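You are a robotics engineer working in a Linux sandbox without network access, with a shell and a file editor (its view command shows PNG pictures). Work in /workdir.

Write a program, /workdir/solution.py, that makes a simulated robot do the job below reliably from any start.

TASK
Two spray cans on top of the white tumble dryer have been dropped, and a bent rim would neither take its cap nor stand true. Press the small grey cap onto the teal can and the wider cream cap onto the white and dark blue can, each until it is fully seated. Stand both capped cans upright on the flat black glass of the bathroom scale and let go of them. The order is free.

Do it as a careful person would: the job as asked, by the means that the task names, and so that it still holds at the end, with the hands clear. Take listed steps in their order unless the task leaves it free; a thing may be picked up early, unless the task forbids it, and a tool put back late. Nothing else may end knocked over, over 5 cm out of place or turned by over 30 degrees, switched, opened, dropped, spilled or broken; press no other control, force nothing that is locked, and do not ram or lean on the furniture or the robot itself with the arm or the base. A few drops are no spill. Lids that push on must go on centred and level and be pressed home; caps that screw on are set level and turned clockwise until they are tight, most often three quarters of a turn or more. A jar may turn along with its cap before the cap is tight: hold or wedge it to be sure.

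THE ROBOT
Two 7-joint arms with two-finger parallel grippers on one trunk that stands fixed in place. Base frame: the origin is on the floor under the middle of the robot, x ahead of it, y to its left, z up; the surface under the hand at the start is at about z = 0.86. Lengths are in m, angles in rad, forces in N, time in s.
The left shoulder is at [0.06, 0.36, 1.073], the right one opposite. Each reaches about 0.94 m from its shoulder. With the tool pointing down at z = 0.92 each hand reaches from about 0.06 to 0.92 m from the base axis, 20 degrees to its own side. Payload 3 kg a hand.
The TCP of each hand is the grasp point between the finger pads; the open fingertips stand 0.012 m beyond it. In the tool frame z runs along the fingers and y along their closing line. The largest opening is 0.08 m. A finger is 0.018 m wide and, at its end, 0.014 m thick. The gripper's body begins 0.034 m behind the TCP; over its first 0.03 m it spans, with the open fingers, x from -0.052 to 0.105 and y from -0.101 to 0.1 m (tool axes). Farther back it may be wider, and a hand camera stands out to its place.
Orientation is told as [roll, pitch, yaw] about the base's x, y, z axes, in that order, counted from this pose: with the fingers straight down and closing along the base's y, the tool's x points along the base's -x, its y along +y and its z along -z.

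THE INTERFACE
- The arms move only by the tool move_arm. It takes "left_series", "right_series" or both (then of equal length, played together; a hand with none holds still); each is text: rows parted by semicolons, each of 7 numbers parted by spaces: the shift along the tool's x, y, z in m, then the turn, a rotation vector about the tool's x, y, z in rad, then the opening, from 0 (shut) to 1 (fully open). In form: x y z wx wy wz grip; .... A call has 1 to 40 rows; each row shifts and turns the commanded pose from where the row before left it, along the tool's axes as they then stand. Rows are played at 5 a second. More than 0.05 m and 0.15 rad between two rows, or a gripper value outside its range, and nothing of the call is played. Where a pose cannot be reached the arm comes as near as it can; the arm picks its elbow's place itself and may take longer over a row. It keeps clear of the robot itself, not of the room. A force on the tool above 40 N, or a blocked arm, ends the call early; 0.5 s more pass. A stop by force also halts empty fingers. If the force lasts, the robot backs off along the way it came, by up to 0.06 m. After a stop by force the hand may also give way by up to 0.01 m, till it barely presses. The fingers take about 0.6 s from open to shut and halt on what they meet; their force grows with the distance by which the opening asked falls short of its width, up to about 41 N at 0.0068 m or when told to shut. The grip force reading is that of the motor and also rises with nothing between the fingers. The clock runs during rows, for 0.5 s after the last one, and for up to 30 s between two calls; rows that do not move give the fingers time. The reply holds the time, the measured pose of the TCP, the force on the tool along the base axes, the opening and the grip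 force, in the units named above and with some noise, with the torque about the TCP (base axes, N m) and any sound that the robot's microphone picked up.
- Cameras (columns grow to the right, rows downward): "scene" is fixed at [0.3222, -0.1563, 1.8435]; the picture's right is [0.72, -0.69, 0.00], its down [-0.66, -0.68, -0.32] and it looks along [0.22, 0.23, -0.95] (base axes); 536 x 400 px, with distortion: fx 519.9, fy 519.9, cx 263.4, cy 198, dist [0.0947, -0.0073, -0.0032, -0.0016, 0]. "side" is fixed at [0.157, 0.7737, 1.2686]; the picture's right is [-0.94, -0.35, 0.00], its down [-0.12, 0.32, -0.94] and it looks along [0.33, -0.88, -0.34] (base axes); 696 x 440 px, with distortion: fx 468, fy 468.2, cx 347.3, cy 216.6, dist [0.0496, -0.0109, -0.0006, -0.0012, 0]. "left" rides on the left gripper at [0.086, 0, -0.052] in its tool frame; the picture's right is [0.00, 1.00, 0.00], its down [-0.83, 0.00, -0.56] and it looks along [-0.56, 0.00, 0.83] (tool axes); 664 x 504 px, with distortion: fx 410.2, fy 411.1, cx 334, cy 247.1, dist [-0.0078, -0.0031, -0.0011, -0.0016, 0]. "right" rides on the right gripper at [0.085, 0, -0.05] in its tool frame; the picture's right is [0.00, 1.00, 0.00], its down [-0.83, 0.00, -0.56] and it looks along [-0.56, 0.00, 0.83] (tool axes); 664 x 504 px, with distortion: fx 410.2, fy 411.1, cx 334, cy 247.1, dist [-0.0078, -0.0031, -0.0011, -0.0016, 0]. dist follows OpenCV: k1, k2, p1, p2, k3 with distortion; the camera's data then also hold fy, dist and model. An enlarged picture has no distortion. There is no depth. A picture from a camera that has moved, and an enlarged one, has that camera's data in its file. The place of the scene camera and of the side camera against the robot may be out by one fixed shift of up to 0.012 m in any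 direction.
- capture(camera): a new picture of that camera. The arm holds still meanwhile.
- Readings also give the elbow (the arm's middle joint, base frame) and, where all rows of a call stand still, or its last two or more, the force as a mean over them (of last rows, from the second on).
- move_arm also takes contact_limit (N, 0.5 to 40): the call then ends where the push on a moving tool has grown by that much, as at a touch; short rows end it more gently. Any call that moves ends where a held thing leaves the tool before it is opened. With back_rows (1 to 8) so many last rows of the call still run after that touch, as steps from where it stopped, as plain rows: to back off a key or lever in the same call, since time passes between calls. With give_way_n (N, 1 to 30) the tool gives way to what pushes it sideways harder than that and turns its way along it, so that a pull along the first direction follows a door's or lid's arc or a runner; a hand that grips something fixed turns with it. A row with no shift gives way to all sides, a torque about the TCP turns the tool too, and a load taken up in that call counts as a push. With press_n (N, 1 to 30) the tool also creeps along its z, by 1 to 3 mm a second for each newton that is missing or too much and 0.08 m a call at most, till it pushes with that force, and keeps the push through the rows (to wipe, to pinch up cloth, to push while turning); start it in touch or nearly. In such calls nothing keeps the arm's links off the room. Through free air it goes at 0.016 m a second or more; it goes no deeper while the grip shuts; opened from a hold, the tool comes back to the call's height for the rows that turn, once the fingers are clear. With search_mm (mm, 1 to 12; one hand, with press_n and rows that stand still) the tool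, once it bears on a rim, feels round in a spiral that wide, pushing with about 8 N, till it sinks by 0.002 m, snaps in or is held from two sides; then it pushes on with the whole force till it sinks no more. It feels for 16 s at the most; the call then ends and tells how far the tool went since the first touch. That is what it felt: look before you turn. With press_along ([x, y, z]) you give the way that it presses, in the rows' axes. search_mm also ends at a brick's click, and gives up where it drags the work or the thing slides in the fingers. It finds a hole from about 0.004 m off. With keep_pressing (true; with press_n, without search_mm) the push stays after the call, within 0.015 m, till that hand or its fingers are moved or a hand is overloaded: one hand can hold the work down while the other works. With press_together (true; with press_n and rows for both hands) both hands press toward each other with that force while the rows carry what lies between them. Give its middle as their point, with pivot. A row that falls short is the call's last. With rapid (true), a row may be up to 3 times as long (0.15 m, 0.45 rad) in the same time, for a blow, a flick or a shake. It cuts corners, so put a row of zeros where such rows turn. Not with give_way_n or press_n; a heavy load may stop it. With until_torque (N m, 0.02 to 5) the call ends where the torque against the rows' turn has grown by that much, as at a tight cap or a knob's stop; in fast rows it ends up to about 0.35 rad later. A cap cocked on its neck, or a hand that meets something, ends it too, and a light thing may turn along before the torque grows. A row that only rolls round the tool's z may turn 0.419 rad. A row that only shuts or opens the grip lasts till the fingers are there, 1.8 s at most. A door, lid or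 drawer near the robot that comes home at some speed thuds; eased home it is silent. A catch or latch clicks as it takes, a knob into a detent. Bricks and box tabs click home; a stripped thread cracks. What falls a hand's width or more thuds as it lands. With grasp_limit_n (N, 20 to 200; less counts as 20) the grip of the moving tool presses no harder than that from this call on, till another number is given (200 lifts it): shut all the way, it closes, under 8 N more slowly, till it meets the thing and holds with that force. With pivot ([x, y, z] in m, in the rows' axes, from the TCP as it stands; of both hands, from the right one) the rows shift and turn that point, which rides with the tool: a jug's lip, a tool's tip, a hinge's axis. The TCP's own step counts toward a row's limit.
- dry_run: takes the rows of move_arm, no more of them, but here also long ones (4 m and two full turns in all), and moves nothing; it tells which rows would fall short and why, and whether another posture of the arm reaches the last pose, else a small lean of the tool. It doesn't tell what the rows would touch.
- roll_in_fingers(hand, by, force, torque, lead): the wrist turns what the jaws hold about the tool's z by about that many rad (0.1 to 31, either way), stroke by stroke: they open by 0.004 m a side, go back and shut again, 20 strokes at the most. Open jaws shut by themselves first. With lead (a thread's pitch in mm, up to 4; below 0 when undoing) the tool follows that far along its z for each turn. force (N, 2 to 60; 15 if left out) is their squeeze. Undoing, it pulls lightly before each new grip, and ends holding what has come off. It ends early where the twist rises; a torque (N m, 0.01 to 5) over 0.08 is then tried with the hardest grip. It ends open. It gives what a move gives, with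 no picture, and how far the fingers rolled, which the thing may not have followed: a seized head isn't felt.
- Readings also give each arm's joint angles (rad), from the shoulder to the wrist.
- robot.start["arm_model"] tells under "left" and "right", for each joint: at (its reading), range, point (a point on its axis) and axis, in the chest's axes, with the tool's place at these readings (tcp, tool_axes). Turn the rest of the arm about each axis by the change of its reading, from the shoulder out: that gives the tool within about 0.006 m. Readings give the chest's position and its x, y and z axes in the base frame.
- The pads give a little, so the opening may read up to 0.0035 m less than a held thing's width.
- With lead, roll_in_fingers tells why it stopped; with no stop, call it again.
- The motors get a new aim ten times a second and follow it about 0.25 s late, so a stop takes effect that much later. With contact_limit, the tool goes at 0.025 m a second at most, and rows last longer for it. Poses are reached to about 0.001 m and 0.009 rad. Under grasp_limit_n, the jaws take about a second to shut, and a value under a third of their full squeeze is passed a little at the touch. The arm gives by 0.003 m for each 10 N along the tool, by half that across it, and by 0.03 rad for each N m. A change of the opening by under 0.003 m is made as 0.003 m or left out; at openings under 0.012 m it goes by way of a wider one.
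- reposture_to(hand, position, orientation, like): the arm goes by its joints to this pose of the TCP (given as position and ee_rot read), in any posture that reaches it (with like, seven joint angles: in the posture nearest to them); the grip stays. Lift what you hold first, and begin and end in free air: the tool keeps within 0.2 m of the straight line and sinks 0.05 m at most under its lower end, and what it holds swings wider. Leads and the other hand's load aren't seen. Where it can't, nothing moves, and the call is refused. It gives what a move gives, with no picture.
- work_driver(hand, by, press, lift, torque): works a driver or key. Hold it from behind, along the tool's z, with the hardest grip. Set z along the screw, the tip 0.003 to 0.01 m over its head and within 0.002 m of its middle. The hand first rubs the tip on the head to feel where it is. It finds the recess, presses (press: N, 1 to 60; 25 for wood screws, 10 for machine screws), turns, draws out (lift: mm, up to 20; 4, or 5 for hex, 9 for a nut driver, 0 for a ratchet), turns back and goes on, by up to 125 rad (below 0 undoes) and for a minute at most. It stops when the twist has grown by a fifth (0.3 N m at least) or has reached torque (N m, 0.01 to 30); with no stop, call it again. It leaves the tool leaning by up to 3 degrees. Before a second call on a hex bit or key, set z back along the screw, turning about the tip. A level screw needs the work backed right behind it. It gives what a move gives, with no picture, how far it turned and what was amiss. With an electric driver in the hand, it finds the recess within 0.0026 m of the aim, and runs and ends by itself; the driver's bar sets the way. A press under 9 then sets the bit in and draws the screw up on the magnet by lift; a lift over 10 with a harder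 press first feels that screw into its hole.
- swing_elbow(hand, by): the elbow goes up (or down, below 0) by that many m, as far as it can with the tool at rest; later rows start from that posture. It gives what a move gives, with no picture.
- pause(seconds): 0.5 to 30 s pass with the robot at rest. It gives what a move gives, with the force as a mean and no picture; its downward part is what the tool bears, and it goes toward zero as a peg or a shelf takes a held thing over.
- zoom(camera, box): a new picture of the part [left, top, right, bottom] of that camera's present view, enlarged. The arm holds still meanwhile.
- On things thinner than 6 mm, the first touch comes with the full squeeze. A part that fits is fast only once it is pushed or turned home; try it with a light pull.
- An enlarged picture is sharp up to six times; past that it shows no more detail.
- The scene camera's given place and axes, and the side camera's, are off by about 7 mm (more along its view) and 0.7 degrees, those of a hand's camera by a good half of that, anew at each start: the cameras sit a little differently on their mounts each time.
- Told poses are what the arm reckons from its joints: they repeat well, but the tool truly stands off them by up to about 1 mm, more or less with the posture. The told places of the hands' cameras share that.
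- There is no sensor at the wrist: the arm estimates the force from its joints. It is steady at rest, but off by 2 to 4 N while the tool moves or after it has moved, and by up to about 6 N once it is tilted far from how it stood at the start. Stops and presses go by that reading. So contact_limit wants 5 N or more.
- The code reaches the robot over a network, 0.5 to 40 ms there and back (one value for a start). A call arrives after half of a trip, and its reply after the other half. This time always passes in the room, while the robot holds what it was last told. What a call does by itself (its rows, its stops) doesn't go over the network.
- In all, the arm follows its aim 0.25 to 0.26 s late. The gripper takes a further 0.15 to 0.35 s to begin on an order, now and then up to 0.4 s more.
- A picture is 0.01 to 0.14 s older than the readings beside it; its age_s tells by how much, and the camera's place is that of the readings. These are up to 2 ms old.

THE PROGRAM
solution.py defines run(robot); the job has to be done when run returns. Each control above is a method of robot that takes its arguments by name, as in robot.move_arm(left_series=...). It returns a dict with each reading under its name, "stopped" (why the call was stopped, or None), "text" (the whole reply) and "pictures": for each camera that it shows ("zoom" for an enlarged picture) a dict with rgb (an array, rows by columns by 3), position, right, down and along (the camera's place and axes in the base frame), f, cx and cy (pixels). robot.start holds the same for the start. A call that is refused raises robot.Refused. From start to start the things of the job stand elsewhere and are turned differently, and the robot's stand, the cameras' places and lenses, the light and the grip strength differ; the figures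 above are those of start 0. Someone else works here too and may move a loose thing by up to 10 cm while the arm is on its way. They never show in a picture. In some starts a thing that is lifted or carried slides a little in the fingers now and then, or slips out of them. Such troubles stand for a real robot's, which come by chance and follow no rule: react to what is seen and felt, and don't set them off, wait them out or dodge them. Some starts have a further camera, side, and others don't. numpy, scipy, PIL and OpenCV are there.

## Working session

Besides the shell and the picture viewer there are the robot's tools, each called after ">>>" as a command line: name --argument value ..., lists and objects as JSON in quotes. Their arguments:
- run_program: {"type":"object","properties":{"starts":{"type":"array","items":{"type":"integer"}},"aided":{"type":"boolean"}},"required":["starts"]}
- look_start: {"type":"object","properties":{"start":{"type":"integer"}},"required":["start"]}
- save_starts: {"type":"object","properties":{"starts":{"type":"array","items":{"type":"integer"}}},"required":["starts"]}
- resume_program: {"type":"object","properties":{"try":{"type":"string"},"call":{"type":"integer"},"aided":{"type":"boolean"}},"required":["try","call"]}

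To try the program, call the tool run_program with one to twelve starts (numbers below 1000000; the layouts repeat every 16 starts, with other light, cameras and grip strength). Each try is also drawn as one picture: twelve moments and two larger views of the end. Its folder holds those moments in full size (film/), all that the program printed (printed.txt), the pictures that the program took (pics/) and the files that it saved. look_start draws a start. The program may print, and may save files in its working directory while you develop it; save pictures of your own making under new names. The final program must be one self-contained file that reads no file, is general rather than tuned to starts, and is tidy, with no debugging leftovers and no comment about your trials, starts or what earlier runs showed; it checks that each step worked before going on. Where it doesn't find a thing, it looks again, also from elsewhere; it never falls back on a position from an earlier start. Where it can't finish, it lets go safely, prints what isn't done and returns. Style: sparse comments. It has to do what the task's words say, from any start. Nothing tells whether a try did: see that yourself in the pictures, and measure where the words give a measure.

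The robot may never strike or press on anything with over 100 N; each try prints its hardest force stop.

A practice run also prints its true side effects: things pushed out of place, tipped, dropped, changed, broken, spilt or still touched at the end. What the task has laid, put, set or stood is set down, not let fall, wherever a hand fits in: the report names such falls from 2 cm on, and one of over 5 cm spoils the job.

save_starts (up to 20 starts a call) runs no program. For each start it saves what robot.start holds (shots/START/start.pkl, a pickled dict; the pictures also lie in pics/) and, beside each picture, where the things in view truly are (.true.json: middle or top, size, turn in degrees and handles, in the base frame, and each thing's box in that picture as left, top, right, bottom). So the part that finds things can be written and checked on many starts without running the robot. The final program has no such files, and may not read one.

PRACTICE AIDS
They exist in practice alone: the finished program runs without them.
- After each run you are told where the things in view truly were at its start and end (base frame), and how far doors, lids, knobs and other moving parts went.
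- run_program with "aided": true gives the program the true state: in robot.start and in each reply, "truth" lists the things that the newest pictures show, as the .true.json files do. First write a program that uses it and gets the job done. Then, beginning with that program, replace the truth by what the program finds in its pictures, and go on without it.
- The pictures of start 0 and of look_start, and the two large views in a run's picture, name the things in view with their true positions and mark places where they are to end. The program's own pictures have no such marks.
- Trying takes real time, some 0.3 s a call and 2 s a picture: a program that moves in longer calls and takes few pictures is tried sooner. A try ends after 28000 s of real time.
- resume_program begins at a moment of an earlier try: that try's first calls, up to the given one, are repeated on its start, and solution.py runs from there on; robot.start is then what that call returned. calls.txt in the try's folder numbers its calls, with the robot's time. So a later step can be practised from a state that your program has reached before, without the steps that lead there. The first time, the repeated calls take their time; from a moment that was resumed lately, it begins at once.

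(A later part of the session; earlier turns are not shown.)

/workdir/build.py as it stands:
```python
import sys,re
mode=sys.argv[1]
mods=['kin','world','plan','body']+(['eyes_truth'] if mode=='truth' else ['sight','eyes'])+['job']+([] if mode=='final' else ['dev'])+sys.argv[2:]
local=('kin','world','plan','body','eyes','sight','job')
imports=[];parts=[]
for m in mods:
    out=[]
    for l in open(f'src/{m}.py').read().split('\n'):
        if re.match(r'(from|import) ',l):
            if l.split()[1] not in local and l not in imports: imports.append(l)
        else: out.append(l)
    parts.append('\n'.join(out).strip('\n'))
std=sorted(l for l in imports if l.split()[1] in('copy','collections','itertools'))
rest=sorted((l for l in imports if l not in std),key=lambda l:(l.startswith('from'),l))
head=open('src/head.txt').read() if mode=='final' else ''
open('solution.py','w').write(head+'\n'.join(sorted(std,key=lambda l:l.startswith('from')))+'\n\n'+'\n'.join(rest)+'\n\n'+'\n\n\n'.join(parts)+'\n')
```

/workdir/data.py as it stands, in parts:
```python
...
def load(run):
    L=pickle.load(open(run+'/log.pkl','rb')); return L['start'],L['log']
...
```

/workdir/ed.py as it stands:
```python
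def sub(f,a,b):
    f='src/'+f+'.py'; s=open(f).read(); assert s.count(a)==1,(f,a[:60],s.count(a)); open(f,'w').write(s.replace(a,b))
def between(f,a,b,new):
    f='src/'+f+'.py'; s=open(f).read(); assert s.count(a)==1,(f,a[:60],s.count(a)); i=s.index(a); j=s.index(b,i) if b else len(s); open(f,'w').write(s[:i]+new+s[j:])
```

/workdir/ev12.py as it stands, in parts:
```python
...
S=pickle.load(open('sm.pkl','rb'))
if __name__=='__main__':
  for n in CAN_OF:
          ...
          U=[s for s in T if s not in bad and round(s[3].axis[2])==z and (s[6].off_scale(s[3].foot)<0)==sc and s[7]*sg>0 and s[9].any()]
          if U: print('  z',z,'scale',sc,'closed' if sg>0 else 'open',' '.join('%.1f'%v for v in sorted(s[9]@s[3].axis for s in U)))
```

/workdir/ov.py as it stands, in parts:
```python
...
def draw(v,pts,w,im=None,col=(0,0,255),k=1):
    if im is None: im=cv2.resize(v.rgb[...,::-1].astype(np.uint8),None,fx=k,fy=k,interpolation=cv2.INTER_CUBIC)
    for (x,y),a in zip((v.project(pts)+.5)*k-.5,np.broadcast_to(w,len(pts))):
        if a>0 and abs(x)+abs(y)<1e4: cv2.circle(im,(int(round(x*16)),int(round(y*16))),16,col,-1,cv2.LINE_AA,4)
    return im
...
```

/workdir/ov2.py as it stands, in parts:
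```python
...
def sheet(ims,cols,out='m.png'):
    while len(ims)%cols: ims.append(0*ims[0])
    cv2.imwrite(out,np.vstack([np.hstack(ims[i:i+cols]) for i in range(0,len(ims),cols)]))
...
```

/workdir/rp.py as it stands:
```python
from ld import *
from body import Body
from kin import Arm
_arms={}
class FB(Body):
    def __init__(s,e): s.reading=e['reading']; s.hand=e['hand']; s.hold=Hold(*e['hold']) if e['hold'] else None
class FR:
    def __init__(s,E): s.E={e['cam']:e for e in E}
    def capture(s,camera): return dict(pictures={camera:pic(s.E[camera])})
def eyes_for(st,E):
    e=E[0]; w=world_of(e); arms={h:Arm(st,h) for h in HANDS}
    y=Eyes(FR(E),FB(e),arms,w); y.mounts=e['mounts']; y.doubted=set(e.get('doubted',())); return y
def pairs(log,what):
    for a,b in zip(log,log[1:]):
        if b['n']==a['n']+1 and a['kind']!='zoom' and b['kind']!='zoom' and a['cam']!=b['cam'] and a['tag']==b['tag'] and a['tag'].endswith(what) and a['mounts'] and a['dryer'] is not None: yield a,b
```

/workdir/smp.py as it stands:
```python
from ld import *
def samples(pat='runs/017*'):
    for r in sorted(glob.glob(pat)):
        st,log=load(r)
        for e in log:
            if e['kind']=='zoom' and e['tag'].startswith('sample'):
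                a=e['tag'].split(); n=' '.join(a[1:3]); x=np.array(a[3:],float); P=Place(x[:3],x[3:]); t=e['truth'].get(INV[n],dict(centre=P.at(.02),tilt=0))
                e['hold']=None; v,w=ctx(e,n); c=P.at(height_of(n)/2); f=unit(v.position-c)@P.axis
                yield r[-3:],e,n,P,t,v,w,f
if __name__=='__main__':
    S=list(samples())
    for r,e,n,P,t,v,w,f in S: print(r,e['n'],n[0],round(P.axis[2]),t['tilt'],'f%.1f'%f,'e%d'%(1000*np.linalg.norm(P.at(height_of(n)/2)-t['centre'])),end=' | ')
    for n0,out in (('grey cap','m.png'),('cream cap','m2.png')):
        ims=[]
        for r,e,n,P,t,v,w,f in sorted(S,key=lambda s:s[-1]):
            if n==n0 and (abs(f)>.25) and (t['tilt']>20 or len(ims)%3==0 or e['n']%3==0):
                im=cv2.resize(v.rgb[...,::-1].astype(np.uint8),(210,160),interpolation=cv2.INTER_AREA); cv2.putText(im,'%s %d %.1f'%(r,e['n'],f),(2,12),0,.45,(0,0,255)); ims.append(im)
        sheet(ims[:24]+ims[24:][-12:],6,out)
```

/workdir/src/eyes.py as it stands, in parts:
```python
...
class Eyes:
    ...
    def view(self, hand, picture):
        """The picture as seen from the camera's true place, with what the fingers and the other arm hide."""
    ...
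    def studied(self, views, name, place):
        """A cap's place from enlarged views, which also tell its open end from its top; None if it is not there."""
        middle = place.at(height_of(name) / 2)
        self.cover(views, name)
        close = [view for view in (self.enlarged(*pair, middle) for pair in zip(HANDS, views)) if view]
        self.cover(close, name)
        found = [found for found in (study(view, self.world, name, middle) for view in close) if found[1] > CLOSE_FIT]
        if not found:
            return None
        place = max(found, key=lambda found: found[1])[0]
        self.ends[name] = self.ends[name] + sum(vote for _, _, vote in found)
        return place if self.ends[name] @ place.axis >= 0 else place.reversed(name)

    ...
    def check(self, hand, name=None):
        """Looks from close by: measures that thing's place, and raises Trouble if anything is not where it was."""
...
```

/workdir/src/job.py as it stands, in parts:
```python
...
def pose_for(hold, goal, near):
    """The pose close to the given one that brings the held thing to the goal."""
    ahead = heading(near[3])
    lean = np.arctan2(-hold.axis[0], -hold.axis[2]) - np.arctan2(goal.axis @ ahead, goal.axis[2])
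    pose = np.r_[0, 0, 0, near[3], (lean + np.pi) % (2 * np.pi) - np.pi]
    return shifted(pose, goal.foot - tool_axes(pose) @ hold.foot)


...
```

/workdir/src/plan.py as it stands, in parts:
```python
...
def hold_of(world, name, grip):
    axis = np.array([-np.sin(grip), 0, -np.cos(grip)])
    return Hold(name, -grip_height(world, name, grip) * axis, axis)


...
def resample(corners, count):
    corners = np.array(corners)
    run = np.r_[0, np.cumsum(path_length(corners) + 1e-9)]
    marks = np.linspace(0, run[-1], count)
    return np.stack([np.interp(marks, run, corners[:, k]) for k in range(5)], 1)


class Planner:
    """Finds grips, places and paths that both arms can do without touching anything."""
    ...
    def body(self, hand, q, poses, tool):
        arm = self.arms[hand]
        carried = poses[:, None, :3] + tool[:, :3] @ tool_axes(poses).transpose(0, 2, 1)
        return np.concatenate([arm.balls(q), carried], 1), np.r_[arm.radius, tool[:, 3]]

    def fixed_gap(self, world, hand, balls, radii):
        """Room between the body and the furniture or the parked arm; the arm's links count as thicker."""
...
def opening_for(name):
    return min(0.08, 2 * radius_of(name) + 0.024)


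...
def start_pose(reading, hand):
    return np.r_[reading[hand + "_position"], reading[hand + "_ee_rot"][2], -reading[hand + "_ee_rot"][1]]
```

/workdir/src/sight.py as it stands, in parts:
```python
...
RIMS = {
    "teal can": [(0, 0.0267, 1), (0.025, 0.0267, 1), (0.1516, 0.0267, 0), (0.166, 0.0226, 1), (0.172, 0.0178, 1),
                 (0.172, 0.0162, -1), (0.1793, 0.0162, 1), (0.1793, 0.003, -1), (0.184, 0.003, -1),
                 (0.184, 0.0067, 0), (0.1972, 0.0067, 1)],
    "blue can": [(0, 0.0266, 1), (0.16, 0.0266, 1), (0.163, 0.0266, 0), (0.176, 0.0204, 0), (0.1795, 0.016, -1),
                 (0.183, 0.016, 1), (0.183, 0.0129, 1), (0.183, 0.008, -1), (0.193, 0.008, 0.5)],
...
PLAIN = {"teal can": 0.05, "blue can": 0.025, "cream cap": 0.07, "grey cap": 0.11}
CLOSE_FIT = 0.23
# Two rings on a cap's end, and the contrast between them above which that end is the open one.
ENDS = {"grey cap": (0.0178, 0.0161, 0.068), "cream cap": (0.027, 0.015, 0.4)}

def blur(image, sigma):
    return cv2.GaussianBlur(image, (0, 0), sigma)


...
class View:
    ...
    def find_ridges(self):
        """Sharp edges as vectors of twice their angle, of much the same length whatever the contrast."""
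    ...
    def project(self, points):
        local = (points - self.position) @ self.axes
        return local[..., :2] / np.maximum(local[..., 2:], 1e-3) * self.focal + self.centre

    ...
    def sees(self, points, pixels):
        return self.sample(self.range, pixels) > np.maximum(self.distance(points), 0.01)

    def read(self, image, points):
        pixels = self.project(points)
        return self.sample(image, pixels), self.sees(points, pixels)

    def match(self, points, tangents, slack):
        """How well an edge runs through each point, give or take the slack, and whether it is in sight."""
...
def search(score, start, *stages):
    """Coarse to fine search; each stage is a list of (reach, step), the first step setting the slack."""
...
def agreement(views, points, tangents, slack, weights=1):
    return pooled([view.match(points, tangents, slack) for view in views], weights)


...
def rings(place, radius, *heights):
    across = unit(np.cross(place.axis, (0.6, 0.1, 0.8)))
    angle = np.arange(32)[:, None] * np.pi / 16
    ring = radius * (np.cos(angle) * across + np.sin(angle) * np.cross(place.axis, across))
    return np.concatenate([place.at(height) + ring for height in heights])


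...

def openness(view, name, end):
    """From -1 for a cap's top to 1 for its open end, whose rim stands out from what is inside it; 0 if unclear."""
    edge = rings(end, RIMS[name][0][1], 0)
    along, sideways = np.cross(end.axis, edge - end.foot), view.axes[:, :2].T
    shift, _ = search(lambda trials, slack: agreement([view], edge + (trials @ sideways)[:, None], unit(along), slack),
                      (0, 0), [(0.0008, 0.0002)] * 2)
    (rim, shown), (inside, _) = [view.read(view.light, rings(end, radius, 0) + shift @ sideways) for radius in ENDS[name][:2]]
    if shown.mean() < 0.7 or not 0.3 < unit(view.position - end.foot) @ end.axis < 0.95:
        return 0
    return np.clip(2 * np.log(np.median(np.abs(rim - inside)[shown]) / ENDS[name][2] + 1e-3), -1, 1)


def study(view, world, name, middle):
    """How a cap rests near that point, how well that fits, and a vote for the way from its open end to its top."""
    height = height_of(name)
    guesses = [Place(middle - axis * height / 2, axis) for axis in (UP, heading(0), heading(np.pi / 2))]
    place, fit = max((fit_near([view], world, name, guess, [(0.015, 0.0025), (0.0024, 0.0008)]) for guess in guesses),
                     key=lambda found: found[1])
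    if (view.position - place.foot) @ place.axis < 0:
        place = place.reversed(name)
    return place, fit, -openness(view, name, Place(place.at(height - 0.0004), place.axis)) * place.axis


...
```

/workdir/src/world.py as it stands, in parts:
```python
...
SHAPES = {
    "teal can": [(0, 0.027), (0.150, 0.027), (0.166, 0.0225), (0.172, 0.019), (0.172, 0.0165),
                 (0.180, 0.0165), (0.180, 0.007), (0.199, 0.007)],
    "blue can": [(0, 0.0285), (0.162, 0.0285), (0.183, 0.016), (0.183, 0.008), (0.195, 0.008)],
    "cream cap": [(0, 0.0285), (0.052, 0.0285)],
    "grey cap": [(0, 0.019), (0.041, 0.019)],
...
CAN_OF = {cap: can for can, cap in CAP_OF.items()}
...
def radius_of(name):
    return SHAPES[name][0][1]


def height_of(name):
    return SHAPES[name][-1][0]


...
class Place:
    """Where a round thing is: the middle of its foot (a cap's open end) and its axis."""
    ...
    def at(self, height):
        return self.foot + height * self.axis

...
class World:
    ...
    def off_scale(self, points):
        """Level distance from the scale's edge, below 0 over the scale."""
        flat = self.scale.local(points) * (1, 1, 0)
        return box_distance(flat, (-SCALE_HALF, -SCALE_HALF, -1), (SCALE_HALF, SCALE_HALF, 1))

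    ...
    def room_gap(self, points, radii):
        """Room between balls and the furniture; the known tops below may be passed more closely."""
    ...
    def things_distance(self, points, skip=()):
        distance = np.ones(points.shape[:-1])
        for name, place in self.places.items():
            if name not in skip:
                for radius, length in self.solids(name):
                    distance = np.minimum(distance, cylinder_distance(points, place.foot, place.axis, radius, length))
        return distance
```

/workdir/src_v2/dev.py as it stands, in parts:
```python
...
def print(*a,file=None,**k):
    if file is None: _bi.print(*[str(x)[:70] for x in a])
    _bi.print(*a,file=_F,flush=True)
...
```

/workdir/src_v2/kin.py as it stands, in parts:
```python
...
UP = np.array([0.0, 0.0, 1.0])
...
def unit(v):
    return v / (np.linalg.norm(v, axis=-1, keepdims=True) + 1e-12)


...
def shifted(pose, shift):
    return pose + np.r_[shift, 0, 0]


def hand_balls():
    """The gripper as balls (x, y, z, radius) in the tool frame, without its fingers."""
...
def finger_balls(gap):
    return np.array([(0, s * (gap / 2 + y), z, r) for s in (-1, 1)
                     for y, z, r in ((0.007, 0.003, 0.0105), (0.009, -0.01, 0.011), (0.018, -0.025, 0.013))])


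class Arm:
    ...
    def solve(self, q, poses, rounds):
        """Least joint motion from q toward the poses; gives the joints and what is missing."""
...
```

```bash
cd /workdir; cat > t5.py <<'E'
from rp import *
from job import *
for r,n,pick,grip,foot in (('019_start334',24,[0.473, -0.07, 0.875, 2.712, 0.262],15,None),('019_start329',192,[0.621, 0.249, 0.893, -2.561, -0.785],45,1)):
    st,log=load('runs/'+r); a,b=[p for p in pairs(log,'check') if p[0]['n']==n][0]
    y=eyes_for(st,[a,b]); y.alarms=9; h=a['cam']; y.check(h,'grey cap'); w=y.world; pl=Planner(st); name='grey cap'
    place=w.places[name]; pick=np.array(pick); hold=hold_of(w,name,np.radians(grip))
    if place.lying: pick[3] += (np.arctan2(place.axis[1], place.axis[0]) - pick[3] + np.pi / 2) % np.pi - np.pi / 2
    pick=pose_for(hold,place,pick); pose=start_pose(a['reading'],h); print(pose,pick)
    path=resample([pose,shifted(pick,.05*UP),pick],12); q=np.array([a['reading'][h+'_joint angles']]); tl=np.r_[hand_balls(),finger_balls(opening_for(name))]
    for p in path:
        q,miss=pl.arms[h].solve(q,p[None],3); B,R=pl.body(h,q,p[None],tl); d=(w.things_distance(B,(name,))-R)[0]; rg=w.room_gap(B,R)[0]
        print(miss.round(4),pl.fixed_gap(w,h,B,R).round(4),rg.min().round(4),rg.argmin(),d.min().round(4),d.argmin(),len(pl.arms[h].radius),len(R))
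    print(q)
E
python t5.py
```

```text
[ 0.473 -0.07   0.934  2.71   0.262] [ 0.47  -0.07   0.875  2.712  0.262]
[0.] [0.059] 0.0585 68 0.0257 48 22 71
[0.] [0.055] 0.0554 68 0.0253 48 22 71
[0.] [0.053] 0.0526 68 0.0249 48 22 71
[0.] [0.05] 0.0501 68 0.0249 48 22 71
[0.] [0.048] 0.048 68 0.0249 48 22 71
[0.] [0.046] 0.0459 47 0.0249 48 22 71
[0.] [0.04] 0.0403 47 0.0249 48 22 71
[0.] [0.035] 0.0348 47 0.0249 48 22 71
[0.] [0.029] 0.0293 47 0.0194 10 22 71
[0.] [0.024] 0.0238 47 0.0137 10 22 71
[0.] [0.018] 0.0183 47 0.0081 10 22 71
[0.] [0.013] 0.0128 47 0.0025 10 22 71
[[ 1.206  0.319 -0.645  2.261  0.556  0.854 -2.558]]
[ 0.603  0.26   0.952 -2.562 -0.789] [ 0.622  0.249  0.893 -2.561 -0.785]
[0.] [0.085] 0.0849 65 0.0092 10 22 71
[0.] [0.083] 0.0826 65 0.0037 10 22 71
[0.] [0.08] 0.0802 65 -0.0016 10 22 71
[0.] [0.078] 0.0779 65 -0.0069 10 22 71
[0.] [0.074] 0.074 65 -0.0103 10 22 71
[0.] [0.067] 0.0672 65 -0.0106 10 22 71
[0.] [0.06] 0.0604 65 -0.0109 10 22 71
[0.] [0.054] 0.0536 65 -0.0112 10 22 71
[0.] [0.047] 0.0468 65 -0.0116 10 22 71
[0.] [0.04] 0.04 65 -0.012 10 22 71
[0.] [0.033] 0.0332 65 -0.0124 10 22 71
[0.] [0.019] 0.0191 65 -0.0128 10 22 71
[[ 1.593  1.018 -1.127  2.318  1.116  0.116 -2.833]]
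```

```bash
cd /workdir; cat > v8.py <<'E'
import sys; A=sys.argv[1:]; sys.argv=sys.argv[:1]
from ev12 import *
def tile(s,size=210):
    r,k,n,P,Q,v,w,f,q,vote,fake=s; px=v.project(rings(P,radius_of(n),0,height_of(n))); c=(px.min(0)+px.max(0))/2; m=size/(np.ptp(px,axis=0).max()*1.15)
    M=np.array([[m,0,size/2-m*c[0]],[0,m,size/2-m*c[1]]]); im=cv2.warpAffine(cv2.GaussianBlur(v.rgb[...,::-1],(0,0),.5/m),M,(size,size),flags=cv2.INTER_CUBIC)
    im=(im*(235/np.percentile(im,99))).clip(0,255).astype(np.uint8)
    cv2.putText(im,'%s %d f%.1f v%.1f'%(r,k,f,vote@P.axis),(2,12),0,.45,(0,0,255)); return im
T=[s for s in S if s[2]=='grey cap' and abs(s[7])>.3 and s[0] not in('201','204','207','210')]
on=lambda s:s[6].off_scale(s[3].foot)<0
sel=[s for s in T if on(s) and s[7]>0][::2][:12]+[s for s in T if on(s) and s[7]<0][::2][:6]+[s for s in T if not on(s) and s[7]<0][:6]
sheet([tile(s) for s in sel],6)
E
python v8.py
```

```text
(no output)
```

View /workdir/m.png

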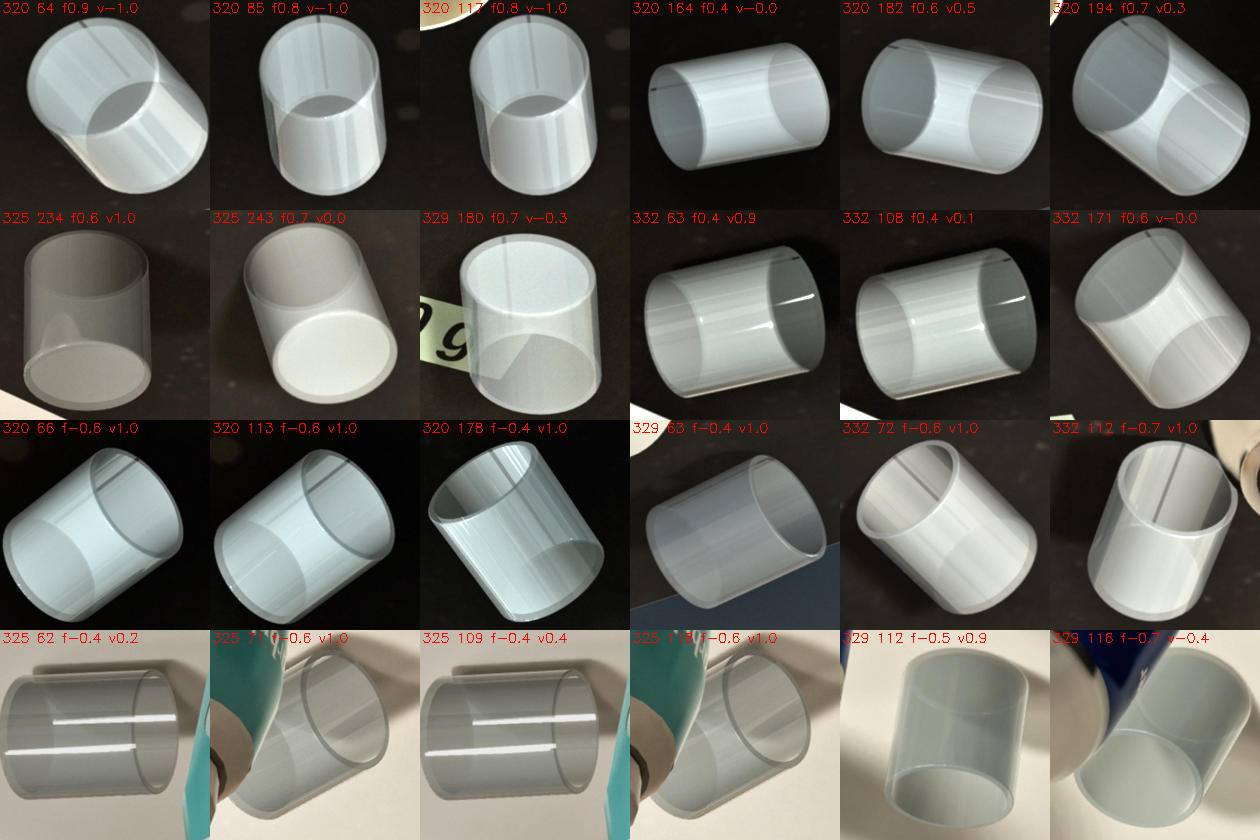

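```bash
cd /workdir; cat > ev13.py <<'E'
import sys; sys.argv=sys.argv[:1]
from ev12 import *
N=48; ang=(np.arange(N)+.5)*2*np.pi/N
def ring(end,radius,toward):
    u=unit(toward-end.axis*(toward@end.axis)); return end.foot+radius*(np.cos(ang)[:,None]*u+np.sin(ang)[:,None]*np.cross(end.axis,u))
D={}
for r,k,n,P,Q,v,w,f,q,vote,fake in S:
    if abs(f)<.2 or abs(P.axis@Q.axis)<.97: continue
    v.rgb=v.rgb.astype(np.float32); v.ridges={0:v.find_ridges()}
    H=RIMS[n][-1][0] if n=='grey cap' else .051; R=RIMS[n][0][1]
    end=Place(Q.at(H),Q.axis); to=v.position-end.foot; pts=ring(end,R,to); tg=np.cross(end.axis,pts-end.foot)/R
    b,s=search(lambda g,sl:agreement([v],pts+(g@v.axes[:,:2].T)[:,None],np.broadcast_to(tg,(len(g),N,3)),sl),(0,0),[(.0008,.0002)]*2)
    end.foot+=v.axes[:,:2]@b
    rad=np.arange(.012,.0225,.0002) if n=='grey cap' else np.arange(.003,.031,.001)
    L=np.array([v.read(v.light,ring(end,x,to))[0] for x in rad]); seen=v.read(v.light,pts)[1]
    E=np.array([v.match(ring(end,x,to),tg,0)[0] for x in rad])
    side=v.read(v.light,ring(Place(end.foot-.015*end.axis,end.axis),R,to))[0]
    D.setdefault(n,[]).append(dict(r=r,k=k,open=f<0,f=abs(f),z=round(P.axis[2]),sc=w.off_scale(P.foot)<0,L=L,E=E,seen=seen,rad=rad,side=side))
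pickle.dump(D,open('prof.pkl','wb'))
G=sorted(D['grey cap'],key=lambda d:(d['open'],d['sc'],d['f'])); ims=[]
for d in G:
    L=d['L']-np.median(d['L'][20:34],0); im=cv2.resize((128+L*350).clip(0,255).astype(np.uint8),(96,70),interpolation=cv2.INTER_NEAREST); im=cv2.cvtColor(np.pad(im,2),8)
    cv2.putText(im,'%s%.1f'%('O' if d['open'] else 'c',d['f']),(2,12),0,.4,(0,0,255) if d['open'] else (255,0,0)); ims.append(im)
sheet(ims,12)
E
OMP_NUM_THREADS=1 python ev13.py
```

```text
(no output)
```

View /workdir/m.png

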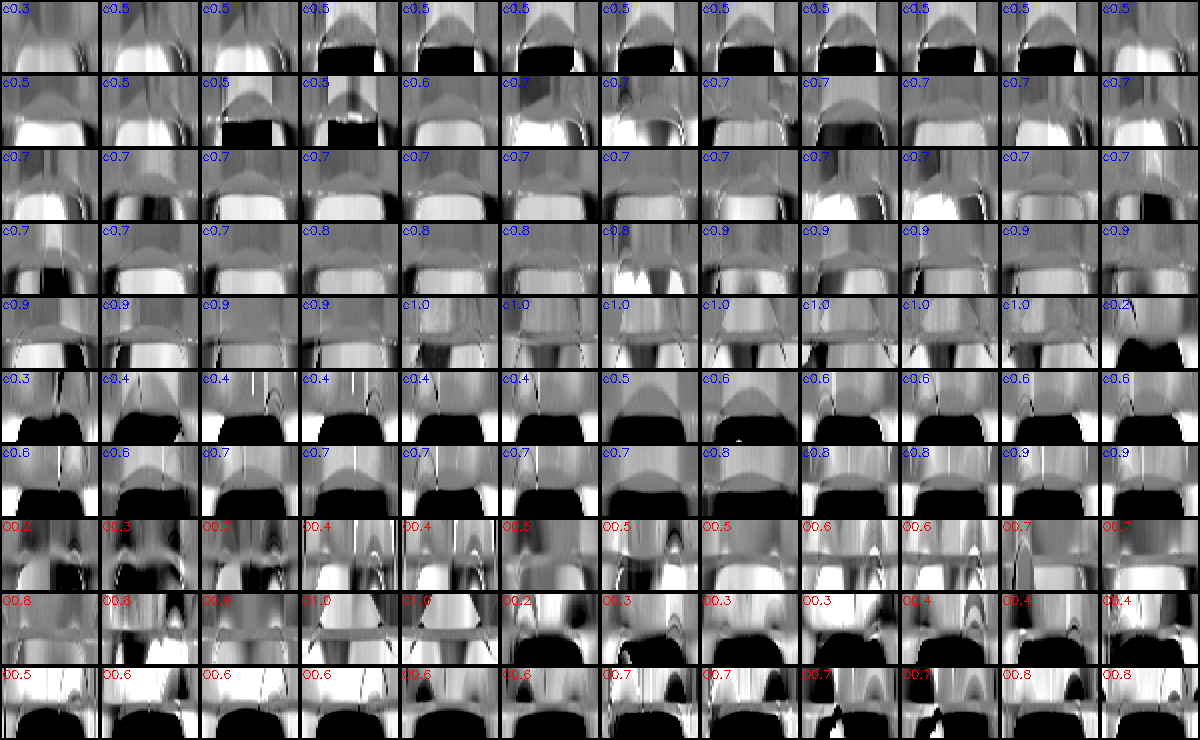

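```bash
cd /workdir; cat > ev14.py <<'E'
import sys; sys.argv=sys.argv[:1]
from ev12 import *
def report(name,vals):
    o=np.array([v for v,t in vals if t]); c=np.array([v for v,t in vals if not t]); ts=np.unique(np.r_[o,c]); er=[((o<t).mean()+(c>=t).mean())/2 for t in ts]; k=np.argmin(er)
    print(name,'err %.3f thr %.3f'%(er[k],ts[k]),'open',np.percentile(o,[0,5,25,50]).round(2),'closed',np.percentile(c,[50,75,95,100]).round(2),len(o),len(c))
if __name__=='__main__':
  F={}
  for r,k,n,P,Q,v,w,f,q,vote,fake in S:
    if n!='grey cap' or not .3<abs(f)<.93 or abs(P.axis@Q.axis)<.97: continue
    v.rgb=v.rgb.astype(np.float32); v.ridges={0:v.find_ridges()}
    end=Place(Q.at(.0406),Q.axis); edge=rings(end,.0188,0); tg=unit(np.cross(end.axis,edge-end.foot)); sw=v.axes[:,:2].T
    b,s=search(lambda g,sl:agreement([v],edge+(g@sw)[:,None],tg,sl),(0,0),[(.0008,.0002)]*2); end.foot+=b@sw
    to=v.position-end.foot; u=unit(to-end.axis*(to@end.axis)); c=unit(edge-Q.at(.0406))@u
    m=lambda r,d,sl=0:v.match(rings(end,r,-d),tg,sl)[0]
    lc=lambda r,d,h=.0006:np.abs(v.read(v.light,rings(end,r-h,-d))[0]-v.read(v.light,rings(end,r+h,-d))[0])
    for nm,wt in (('all',c*0+1),('far',c<-.4),('near',c>.4),('both',np.abs(c)>.4)):
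        av=lambda x:(x*wt).sum()/wt.sum()
        for ri in (.0167,.0169,.0171):
            F.setdefault(('m',nm,ri),[]).append((av(m(ri,0)),f<0))
            for d in (.0012,.0018,.0024):
                F.setdefault(('dm',nm,ri,d),[]).append((av(m(ri,0)-m(ri,d)),f<0))
                F.setdefault(('dl',nm,ri,d),[]).append((np.log((av(lc(ri,0))+.01)/(av(lc(ri,d))+.01)),f<0))
  def err(vals):
    o=np.array([v for v,t in vals if t]); c=np.array([v for v,t in vals if not t]); return -(o.mean()-c.mean())/(o.std()+c.std())
  for key in sorted(F,key=lambda k:err(F[k]))[:10]: report('%s %.2f'%(key,err(F[key])),F[key])
E
OMP_NUM_THREADS=1 python ev14.py
```

```text
('dl', 'both', 0.0167, 0.0018) -2.99 err 0.000 thr 0.318 open [0.32 0.38 0.55 0.7 ] closed [-1.17 -0.87 -0.58 -0.08] 27 74
('dl', 'both', 0.0169, 0.0018) -2.84 err 0.000 thr 0.109 open [0.11 0.23 0.67 0.81] closed [-1.19 -0.99 -0.71 -0.17] 27 74
('dl', 'all', 0.0169, 0.0018) -2.82 err 0.000 thr 0.084 open [0.08 0.15 0.5  0.61] closed [-0.94 -0.72 -0.41 -0.1 ] 27 74
('dl', 'all', 0.0169, 0.0012) -2.75 err 0.007 thr 0.132 open [0.13 0.2  0.36 0.51] closed [-0.77 -0.64 -0.32  0.27] 27 74
('dl', 'all', 0.0167, 0.0018) -2.74 err 0.000 thr 0.149 open [0.15 0.2  0.41 0.47] closed [-0.88 -0.65 -0.32 -0.02] 27 74
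('dl', 'both', 0.0169, 0.0012) -2.67 err 0.014 thr 0.106 open [0.11 0.22 0.58 0.72] closed [-1.   -0.81 -0.5   0.58] 27 74
('dm', 'all', 0.0171, 0.0018) -2.51 err 0.000 thr 0.085 open [0.09 0.09 0.13 0.17] closed [-0.26 -0.2  -0.12 -0.06] 27 74
('dl', 'all', 0.0171, 0.0012) -2.50 err 0.007 thr 0.154 open [0.15 0.18 0.4  0.45] closed [-0.65 -0.53 -0.27  0.48] 27 74
('dm', 'all', 0.0169, 0.0018) -2.50 err 0.000 thr 0.062 open [0.06 0.13 0.19 0.24] closed [-0.23 -0.16 -0.1  -0.05] 27 74
('dl', 'all', 0.0167, 0.0012) -2.49 err 0.000 thr 0.085 open [0.09 0.14 0.26 0.39] closed [-0.74 -0.6  -0.33  0.05] 27 74
```

```bash
cd /workdir; cat > ev15.py <<'E'
from ev14 import *
F={}; ims=[]
for r,k,n,P,Q,v,w,f,q,vote,fake in S:
    if n!='cream cap' or not .3<abs(f) or abs(P.axis@Q.axis)<.97: continue
    v.rgb=v.rgb.astype(np.float32); v.ridges={0:v.find_ridges()}
    end=Place(Q.at(.0516),Q.axis); edge=rings(end,.0278,0); tg=unit(np.cross(end.axis,edge-end.foot)); sw=v.axes[:,:2].T
    disc,seen=v.read(v.light,np.concatenate([rings(end,x,0) for x in (.007,.014,.02)]))
    if seen.mean()<.7: continue
    disc=disc[seen]; p=lambda a:np.percentile(disc,a)
    F.setdefault('spread',[]).append((np.log(p(85)-p(15)+.02),f<0))
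    F.setdefault('spread2',[]).append((np.log(p(75)-p(25)+.02),f<0))
    F.setdefault('std',[]).append((np.log(disc.std()+.01),f<0))
    F.setdefault('std0',[]).append((disc.std(),f<0))
    b,s=search(lambda g,sl:agreement([v],edge+(g@sw)[:,None],tg,sl),(0,0),[(.0008,.0002)]*2); end.foot+=b@sw
    for ri in (.0258,.0262,.0266):
        F.setdefault(('m',ri),[]).append((agreement([v],rings(end,ri,0),tg,0),f<0))
    rim=v.read(v.light,rings(end,.027,0))[0]
    F.setdefault('dark',[]).append((np.median(rim)-p(20),f<0))
    if (f<0)!=(disc.std()>.11): print(r,k,round(f,2),round(disc.std(),3))
for key in F: report(key,F[key])
E
OMP_NUM_THREADS=1 python ev15.py
```

```text
204 65 0.42 0.121
210 61 0.71 0.17
325 168 0.79 0.132
325 177 0.61 0.131
325 186 0.47 0.131
329 9 0.52 0.125
329 13 0.61 0.121
329 18 0.72 0.111
329 67 0.76 0.162
329 71 0.4 0.145
329 81 0.5 0.162
329 86 -0.34 0.099
329 113 0.76 0.169
329 117 0.4 0.158
329 171 0.49 0.113
332 172 0.41 0.137
spread err 0.057 thr -0.836 open [-1.46 -1.21 -0.61 -0.3 ] closed [-2.45 -1.7  -1.   -0.94] 44 55
spread2 err 0.068 thr -1.208 open [-1.97 -1.72 -1.04 -0.83] closed [-2.79 -2.13 -1.44 -1.31] 44 55
std err 0.057 thr -1.503 open [-2.21 -1.96 -1.39 -1.04] closed [-3.11 -2.11 -1.76 -1.71] 44 55
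std0 err 0.057 thr 0.212 open [0.1  0.13 0.24 0.34] closed [0.03 0.11 0.16 0.17] 44 55
('m', 0.0258) err 0.500 thr -0.004 open [-0.    0.    0.01  0.05] closed [0.07 0.11 0.22 0.24] 44 55
('m', 0.0262) err 0.289 thr 0.090 open [0.01 0.02 0.06 0.11] closed [0.07 0.09 0.17 0.19] 44 55
('m', 0.0266) err 0.186 thr 0.150 open [0.06 0.07 0.11 0.18] closed [0.07 0.09 0.16 0.23] 44 55
dark err 0.082 thr 0.003 open [0.   0.01 0.23 0.65] closed [-0.14 -0.09  0.17  0.45] 44 55
```

```bash
cd /workdir; cat > v9.py <<'E'
from v8 import *
T=[s for s in S if s[2]=='cream cap']
want=[('210',61),('325',168),('329',9),('329',67),('329',71),('329',113),('329',86),('332',172)]
sel=[s for s in T if (s[0],s[1]) in want]
op=[s for s in T if s[7]<-.3]
def sd(s):
    Q,v=s[4],s[5]; return v.read(v.light,np.concatenate([rings(Place(Q.at(.0516),Q.axis),x,0) for x in (.007,.014,.02)]))[0].std()
sel+=sorted(op,key=sd)[:10]
ims=[]
for s in sel:
    v=s[5]; keep=v.rgb; im=v.rgb[...,::-1].copy(); Q=s[4]
    draw(v,rings(Q,.0278,0,.0516),1,im); v.rgb=im[...,::-1]; ims.append(tile(s)); v.rgb=keep
sheet(ims,6)
E
python v9.py
```

```text
(no output)
```

View /workdir/m.png

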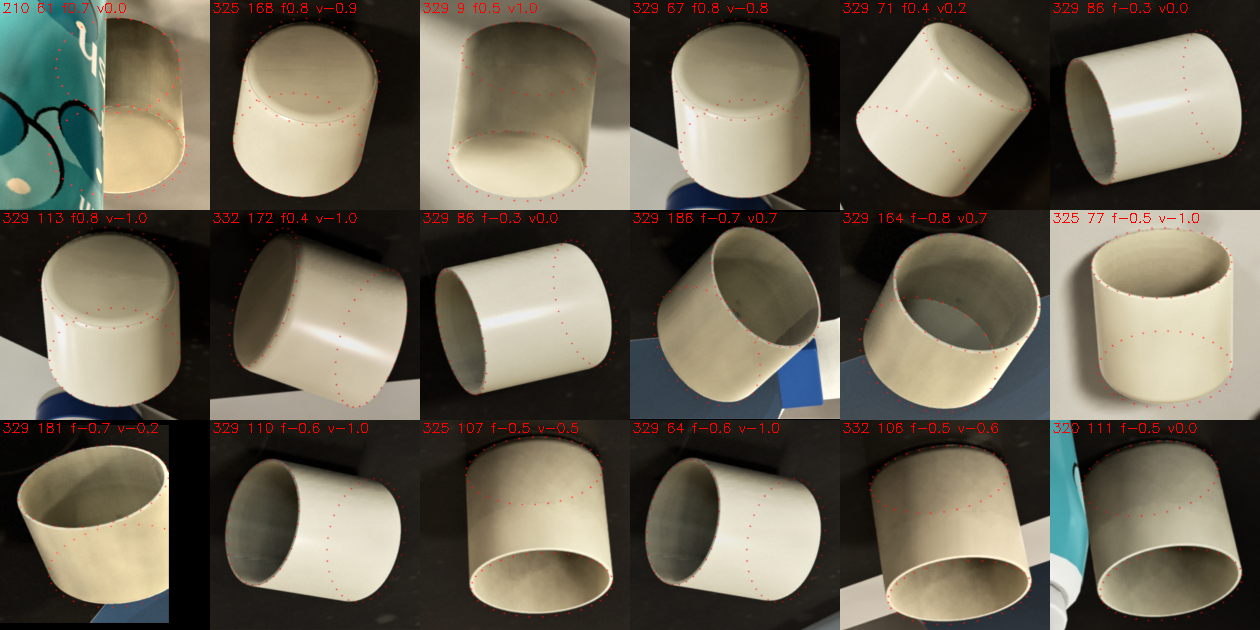

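```bash
cd /workdir; cat > ev15.py <<'E'
from ev14 import *
F={}; ims=[]
for r,k,n,P,Q,v,w,f,q,vote,fake in S:
    if n!='cream cap' or not .25<abs(f)<.95 or abs(P.axis@Q.axis)<.97: continue
    v.rgb=v.rgb.astype(np.float32); v.ridges={0:v.find_ridges()}
    end=Place(Q.at(.0516),Q.axis); edge=rings(end,.0278,0); tg=unit(np.cross(end.axis,edge-end.foot)); sw=v.axes[:,:2].T
    if v.read(v.light,edge)[1].mean()<.7: continue
    to=v.position-end.foot; u=unit(to-end.axis*(to@end.axis)); c=unit(edge-end.foot)@u
    for reach in (.0008,.0016):
      b,s=search(lambda g,sl:agreement([v],edge+(g@sw)[:,None],tg,sl),(0,0),[(reach,.0002)]*2); e2=Place(end.foot+b@sw,end.axis)
      near=c>.3; av=lambda x:x[near].mean()
      m=lambda r,d:v.match(rings(e2,r,-d),tg,0)[0]
      L=lambda r,d:v.read(v.light,rings(e2,r,-d))[0]
      for ri in (.0264,.0267,.027):
        F.setdefault(('m',reach,ri),[]).append((av(m(ri,0)),f<0))
        F.setdefault(('mall',reach,ri),[]).append((m(ri,0).mean(),f<0))
        F.setdefault(('dmall',reach,ri),[]).append(((m(ri,0)-m(ri,.0018)).mean(),f<0))
      for ri in (.025,.0255,.026):
        F.setdefault(('step',reach,ri),[]).append((av(L(.0273,0)-L(ri,0)),f<0))
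        F.setdefault(('astep',reach,ri),[]).append((np.log(av(np.abs(L(.0273,0)-L(ri,0)))),f<0))
        F.setdefault(('step2',reach,ri),[]).append((av(L(.0278,.001)-L(ri,0)),f<0))
        F.setdefault(('step3',reach,ri),[]).append((av(L(.0273,0)-2*L(ri,0)+L(.022,0)),f<0))
def err(vals):
    o=np.array([v for v,t in vals if t]); c=np.array([v for v,t in vals if not t]); return -(o.mean()-c.mean())/(o.std()+c.std())
for key in sorted(F,key=lambda k:err(F[k]))[:12]: report('%s %.2f'%(key,err(F[key])),F[key])
E
OMP_NUM_THREADS=1 python ev15.py
```

```text
('step2', 0.0008, 0.0255) -2.83 err 0.000 thr 0.577 open [0.58 0.69 0.95 1.19] closed [-0.05  0.02  0.11  0.37] 45 55
('step2', 0.0016, 0.0255) -2.82 err 0.000 thr 0.580 open [0.58 0.68 0.84 1.15] closed [-0.06 -0.02  0.1   0.16] 45 55
('step2', 0.0008, 0.025) -2.81 err 0.000 thr 0.582 open [0.58 0.7  0.96 1.21] closed [-0.05  0.02  0.12  0.41] 45 55
('step2', 0.0016, 0.025) -2.78 err 0.000 thr 0.585 open [0.58 0.69 0.86 1.19] closed [-0.07 -0.01  0.13  0.18] 45 55
('step2', 0.0008, 0.026) -2.77 err 0.000 thr 0.570 open [0.57 0.65 0.92 1.16] closed [-0.04  0.01  0.1   0.33] 45 55
('step2', 0.0016, 0.026) -2.77 err 0.000 thr 0.550 open [0.55 0.65 0.85 1.12] closed [-0.05 -0.01  0.08  0.13] 45 55
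('astep', 0.0016, 0.026) -2.08 err 0.020 thr -1.894 open [-2.21 -1.73 -1.2  -0.74] closed [-2.96 -2.64 -2.14 -1.89] 45 55
('astep', 0.0016, 0.0255) -1.92 err 0.020 thr -1.784 open [-2.23 -1.61 -1.18 -0.72] closed [-2.79 -2.46 -2.   -1.74] 45 55
('astep', 0.0016, 0.025) -1.76 err 0.020 thr -1.716 open [-2.2  -1.59 -1.15 -0.72] closed [-2.54 -2.31 -1.86 -1.67] 45 55
('step3', 0.0016, 0.025) -1.50 err 0.011 thr 0.110 open [0.03 0.21 0.28 0.5 ] closed [-0.03 -0.01  0.05  0.09] 45 55
('step', 0.0016, 0.026) -1.49 err 0.000 thr 0.045 open [0.04 0.18 0.29 0.44] closed [-0.02  0.    0.03  0.04] 45 55
('step', 0.0016, 0.0255) -1.47 err 0.011 thr 0.153 open [0.05 0.19 0.3  0.48] closed [-0.03  0.    0.04  0.07] 45 55
```

```bash
cd /workdir; python - <<'E'
from ed import *
between('sight','# Two rings on a cap','\n\ndef blur','')
sub('sight','''CLOSE_FIT = 0.23
''','''CLOSE_FIT, ENLARGED_FIT = 0.23, 0.33
''')
between('sight','def openness','def study','''def openness(view, name, end):
    """From -1 for a cap's top to 1 for its open end; 0 if unclear."""
    edge, toward = rings(end, RIMS[name][0][1], 0), unit(view.position - end.foot)
    if view.sees(edge, view.project(edge)).mean() < 0.7 or not 0.3 < toward @ end.axis < 0.93:
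        return 0
    along, sideways = unit(np.cross(end.axis, edge - end.foot)), view.axes[:, :2].T
    near = np.cross(along, end.axis) @ unit(toward - end.axis * (toward @ end.axis)) > 0.3
    shift, _ = search(lambda trials, slack: agreement([view], edge + (trials @ sideways)[:, None], along, slack),
                      (0, 0), [(0.0016, 0.0002)] * 2)
    end = Place(end.foot + shift @ sideways, end.axis)
    if name == "grey cap":
        # Its wall's inner edge lies level with the open end, but shows a little deeper through the top.
        level, deeper = [agreement([view], rings(end, 0.0169, -depth), along, 0) for depth in (0, 0.0018)]
        return np.clip((level - deeper) / 0.1, -1, 1)
    # Its hollow is much darker than its wall just across the rim.
    wall, within = [view.read(view.light, rings(end, *ring)[near])[0].mean() for ring in ((0.0278, -0.001), (0.0255, 0))]
    return np.clip((wall - within - 0.37) / 0.2, -1, 1)


''')
sub('eyes','if found[1] > CLOSE_FIT]','if found[1] > ENLARGED_FIT]')
E
sed -n 14,22p src/sight.py; sed -i "s/print(' misfit',.*/print(' misfit',[(s[0],s[1],round(s[8],2),round(s[7],1),round(abs(s[3].axis@s[4].axis),2),round(s[3].axis[2]),round(1000*np.linalg.norm(s[3].at(height_of(n)\/2)-s[4].at(height_of(n)\/2)))) for s in bad])/; s/' '.join('%.1f'%v for v in sorted(s\[9\]@s\[3\].axis for s in U))/len(U),' '.join('%.1f'%v for v in sorted(s[9]@s[3].axis for s in U) if v<.95)/" ev12.py; OMP_NUM_THREADS=1 python ev12.py x | sed 's/np.float64//g'
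```

```text
}
# The least product of edge fit and tint fit at which a thing counts as seen from afar; the least close edge fit.
PLAIN = {"teal can": 0.05, "blue can": 0.025, "cream cap": 0.07, "grey cap": 0.11}
CLOSE_FIT, ENLARGED_FIT = 0.23, 0.33


def blur(image, sigma):
    return cv2.GaussianBlur(image, (0, 0), sigma)

grey cap 129 fit [0.4  0.48 0.5  0.56] fake [0.16 0.25 0.37]
 misfit [('204', 18, (0.53), (0.5), (1.0), 1, 9), ('207', 50, (0.48), (0.8), (1.0), 0, 8), ('320', 9, (0.5), (0.5), (1.0), 1, 10)]
  z 1 scale 0 closed 37 0.5 0.6 0.9
  z 1 scale 1 closed 4 
  z 0 scale 0 closed 11 
  z 0 scale 0 open 6 
  z 0 scale 1 closed 19 
  z 0 scale 1 open 15 0.6
  z -1 scale 0 open 6 
cream cap 116 fit [0.35 0.46 0.49 0.55] fake [0.21 0.29 0.51]
 misfit [('204', 32, (0.51), (0.5), (1.0), 1, 8), ('207', 98, (0.58), (0.5), (1.0), 1, 8), ('320', 7, (0.55), (0.6), (1.0), 1, 10), ('320', 14, (0.44), (0.8), (1.0), 1, 10), ('320', 19, (0.53), (0.7), (1.0), 1, 9), ('320', 114, (0.56), (-0.6), (1.0), -1, 11), ('320', 161, (0.54), (-0.7), (1.0), -1, 9), ('320', 186, (0.55), (-0.7), (1.0), -1, 11), ('325', 7, (0.57), (0.5), (1.0), 1, 9), ('325', 10, (0.52), (0.5), (1.0), 1, 9), ('332', 106, (0.48), (-0.5), (1.0), -1, 9)]
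  z 1 scale 0 closed 28 
  z 1 scale 1 closed 3 
  z 0 scale 0 closed 1 
  z 0 scale 0 open 8 
  z 0 scale 1 closed 10 
  z 0 scale 1 open 16 
  z -1 scale 1 open 15 
```

```bash
cd /workdir; cat > src/h_drop.py <<'E'
def _harness(job,spy):
    rng=np.random.default_rng(int(abs(spy.start['pictures']['scene']['position'][0])*1e4)); body=job.body
    left={n:(1 if n in CAN_OF else int(rng.random()<.4)) for n in SHAPES}
    class Proxy:
        def __getattr__(s,k): return getattr(spy,k)
        def move_arm(s,**kw):
            key=[k for k in kw if k.endswith('series')][0]; rows=[r.split() for r in kw[key].split(';')]; n=body.hold and body.hold.name
            if n and left[n] and len(kw)==1 and len(rows)>(7 if n in CAN_OF else 5) and (n in CAN_OF or rng.random()<.4):
                left[n]-=1; k=int(rng.integers(0,len(rows)-3)); rows=rows[:k+4]
                for r in rows[k:]: r[6]='1'
                spy.move_arm(**{key:'; '.join(' '.join(r) for r in rows)}); rep=dict(spy.move_arm(**{key:'0 0 0 0 0 0 0'})); rep['stopped']='DROP '+n; return rep
            return spy.move_arm(**kw)
    body.robot=Proxy()
E
python build.py dev h_drop
```

```text
(no output)
```

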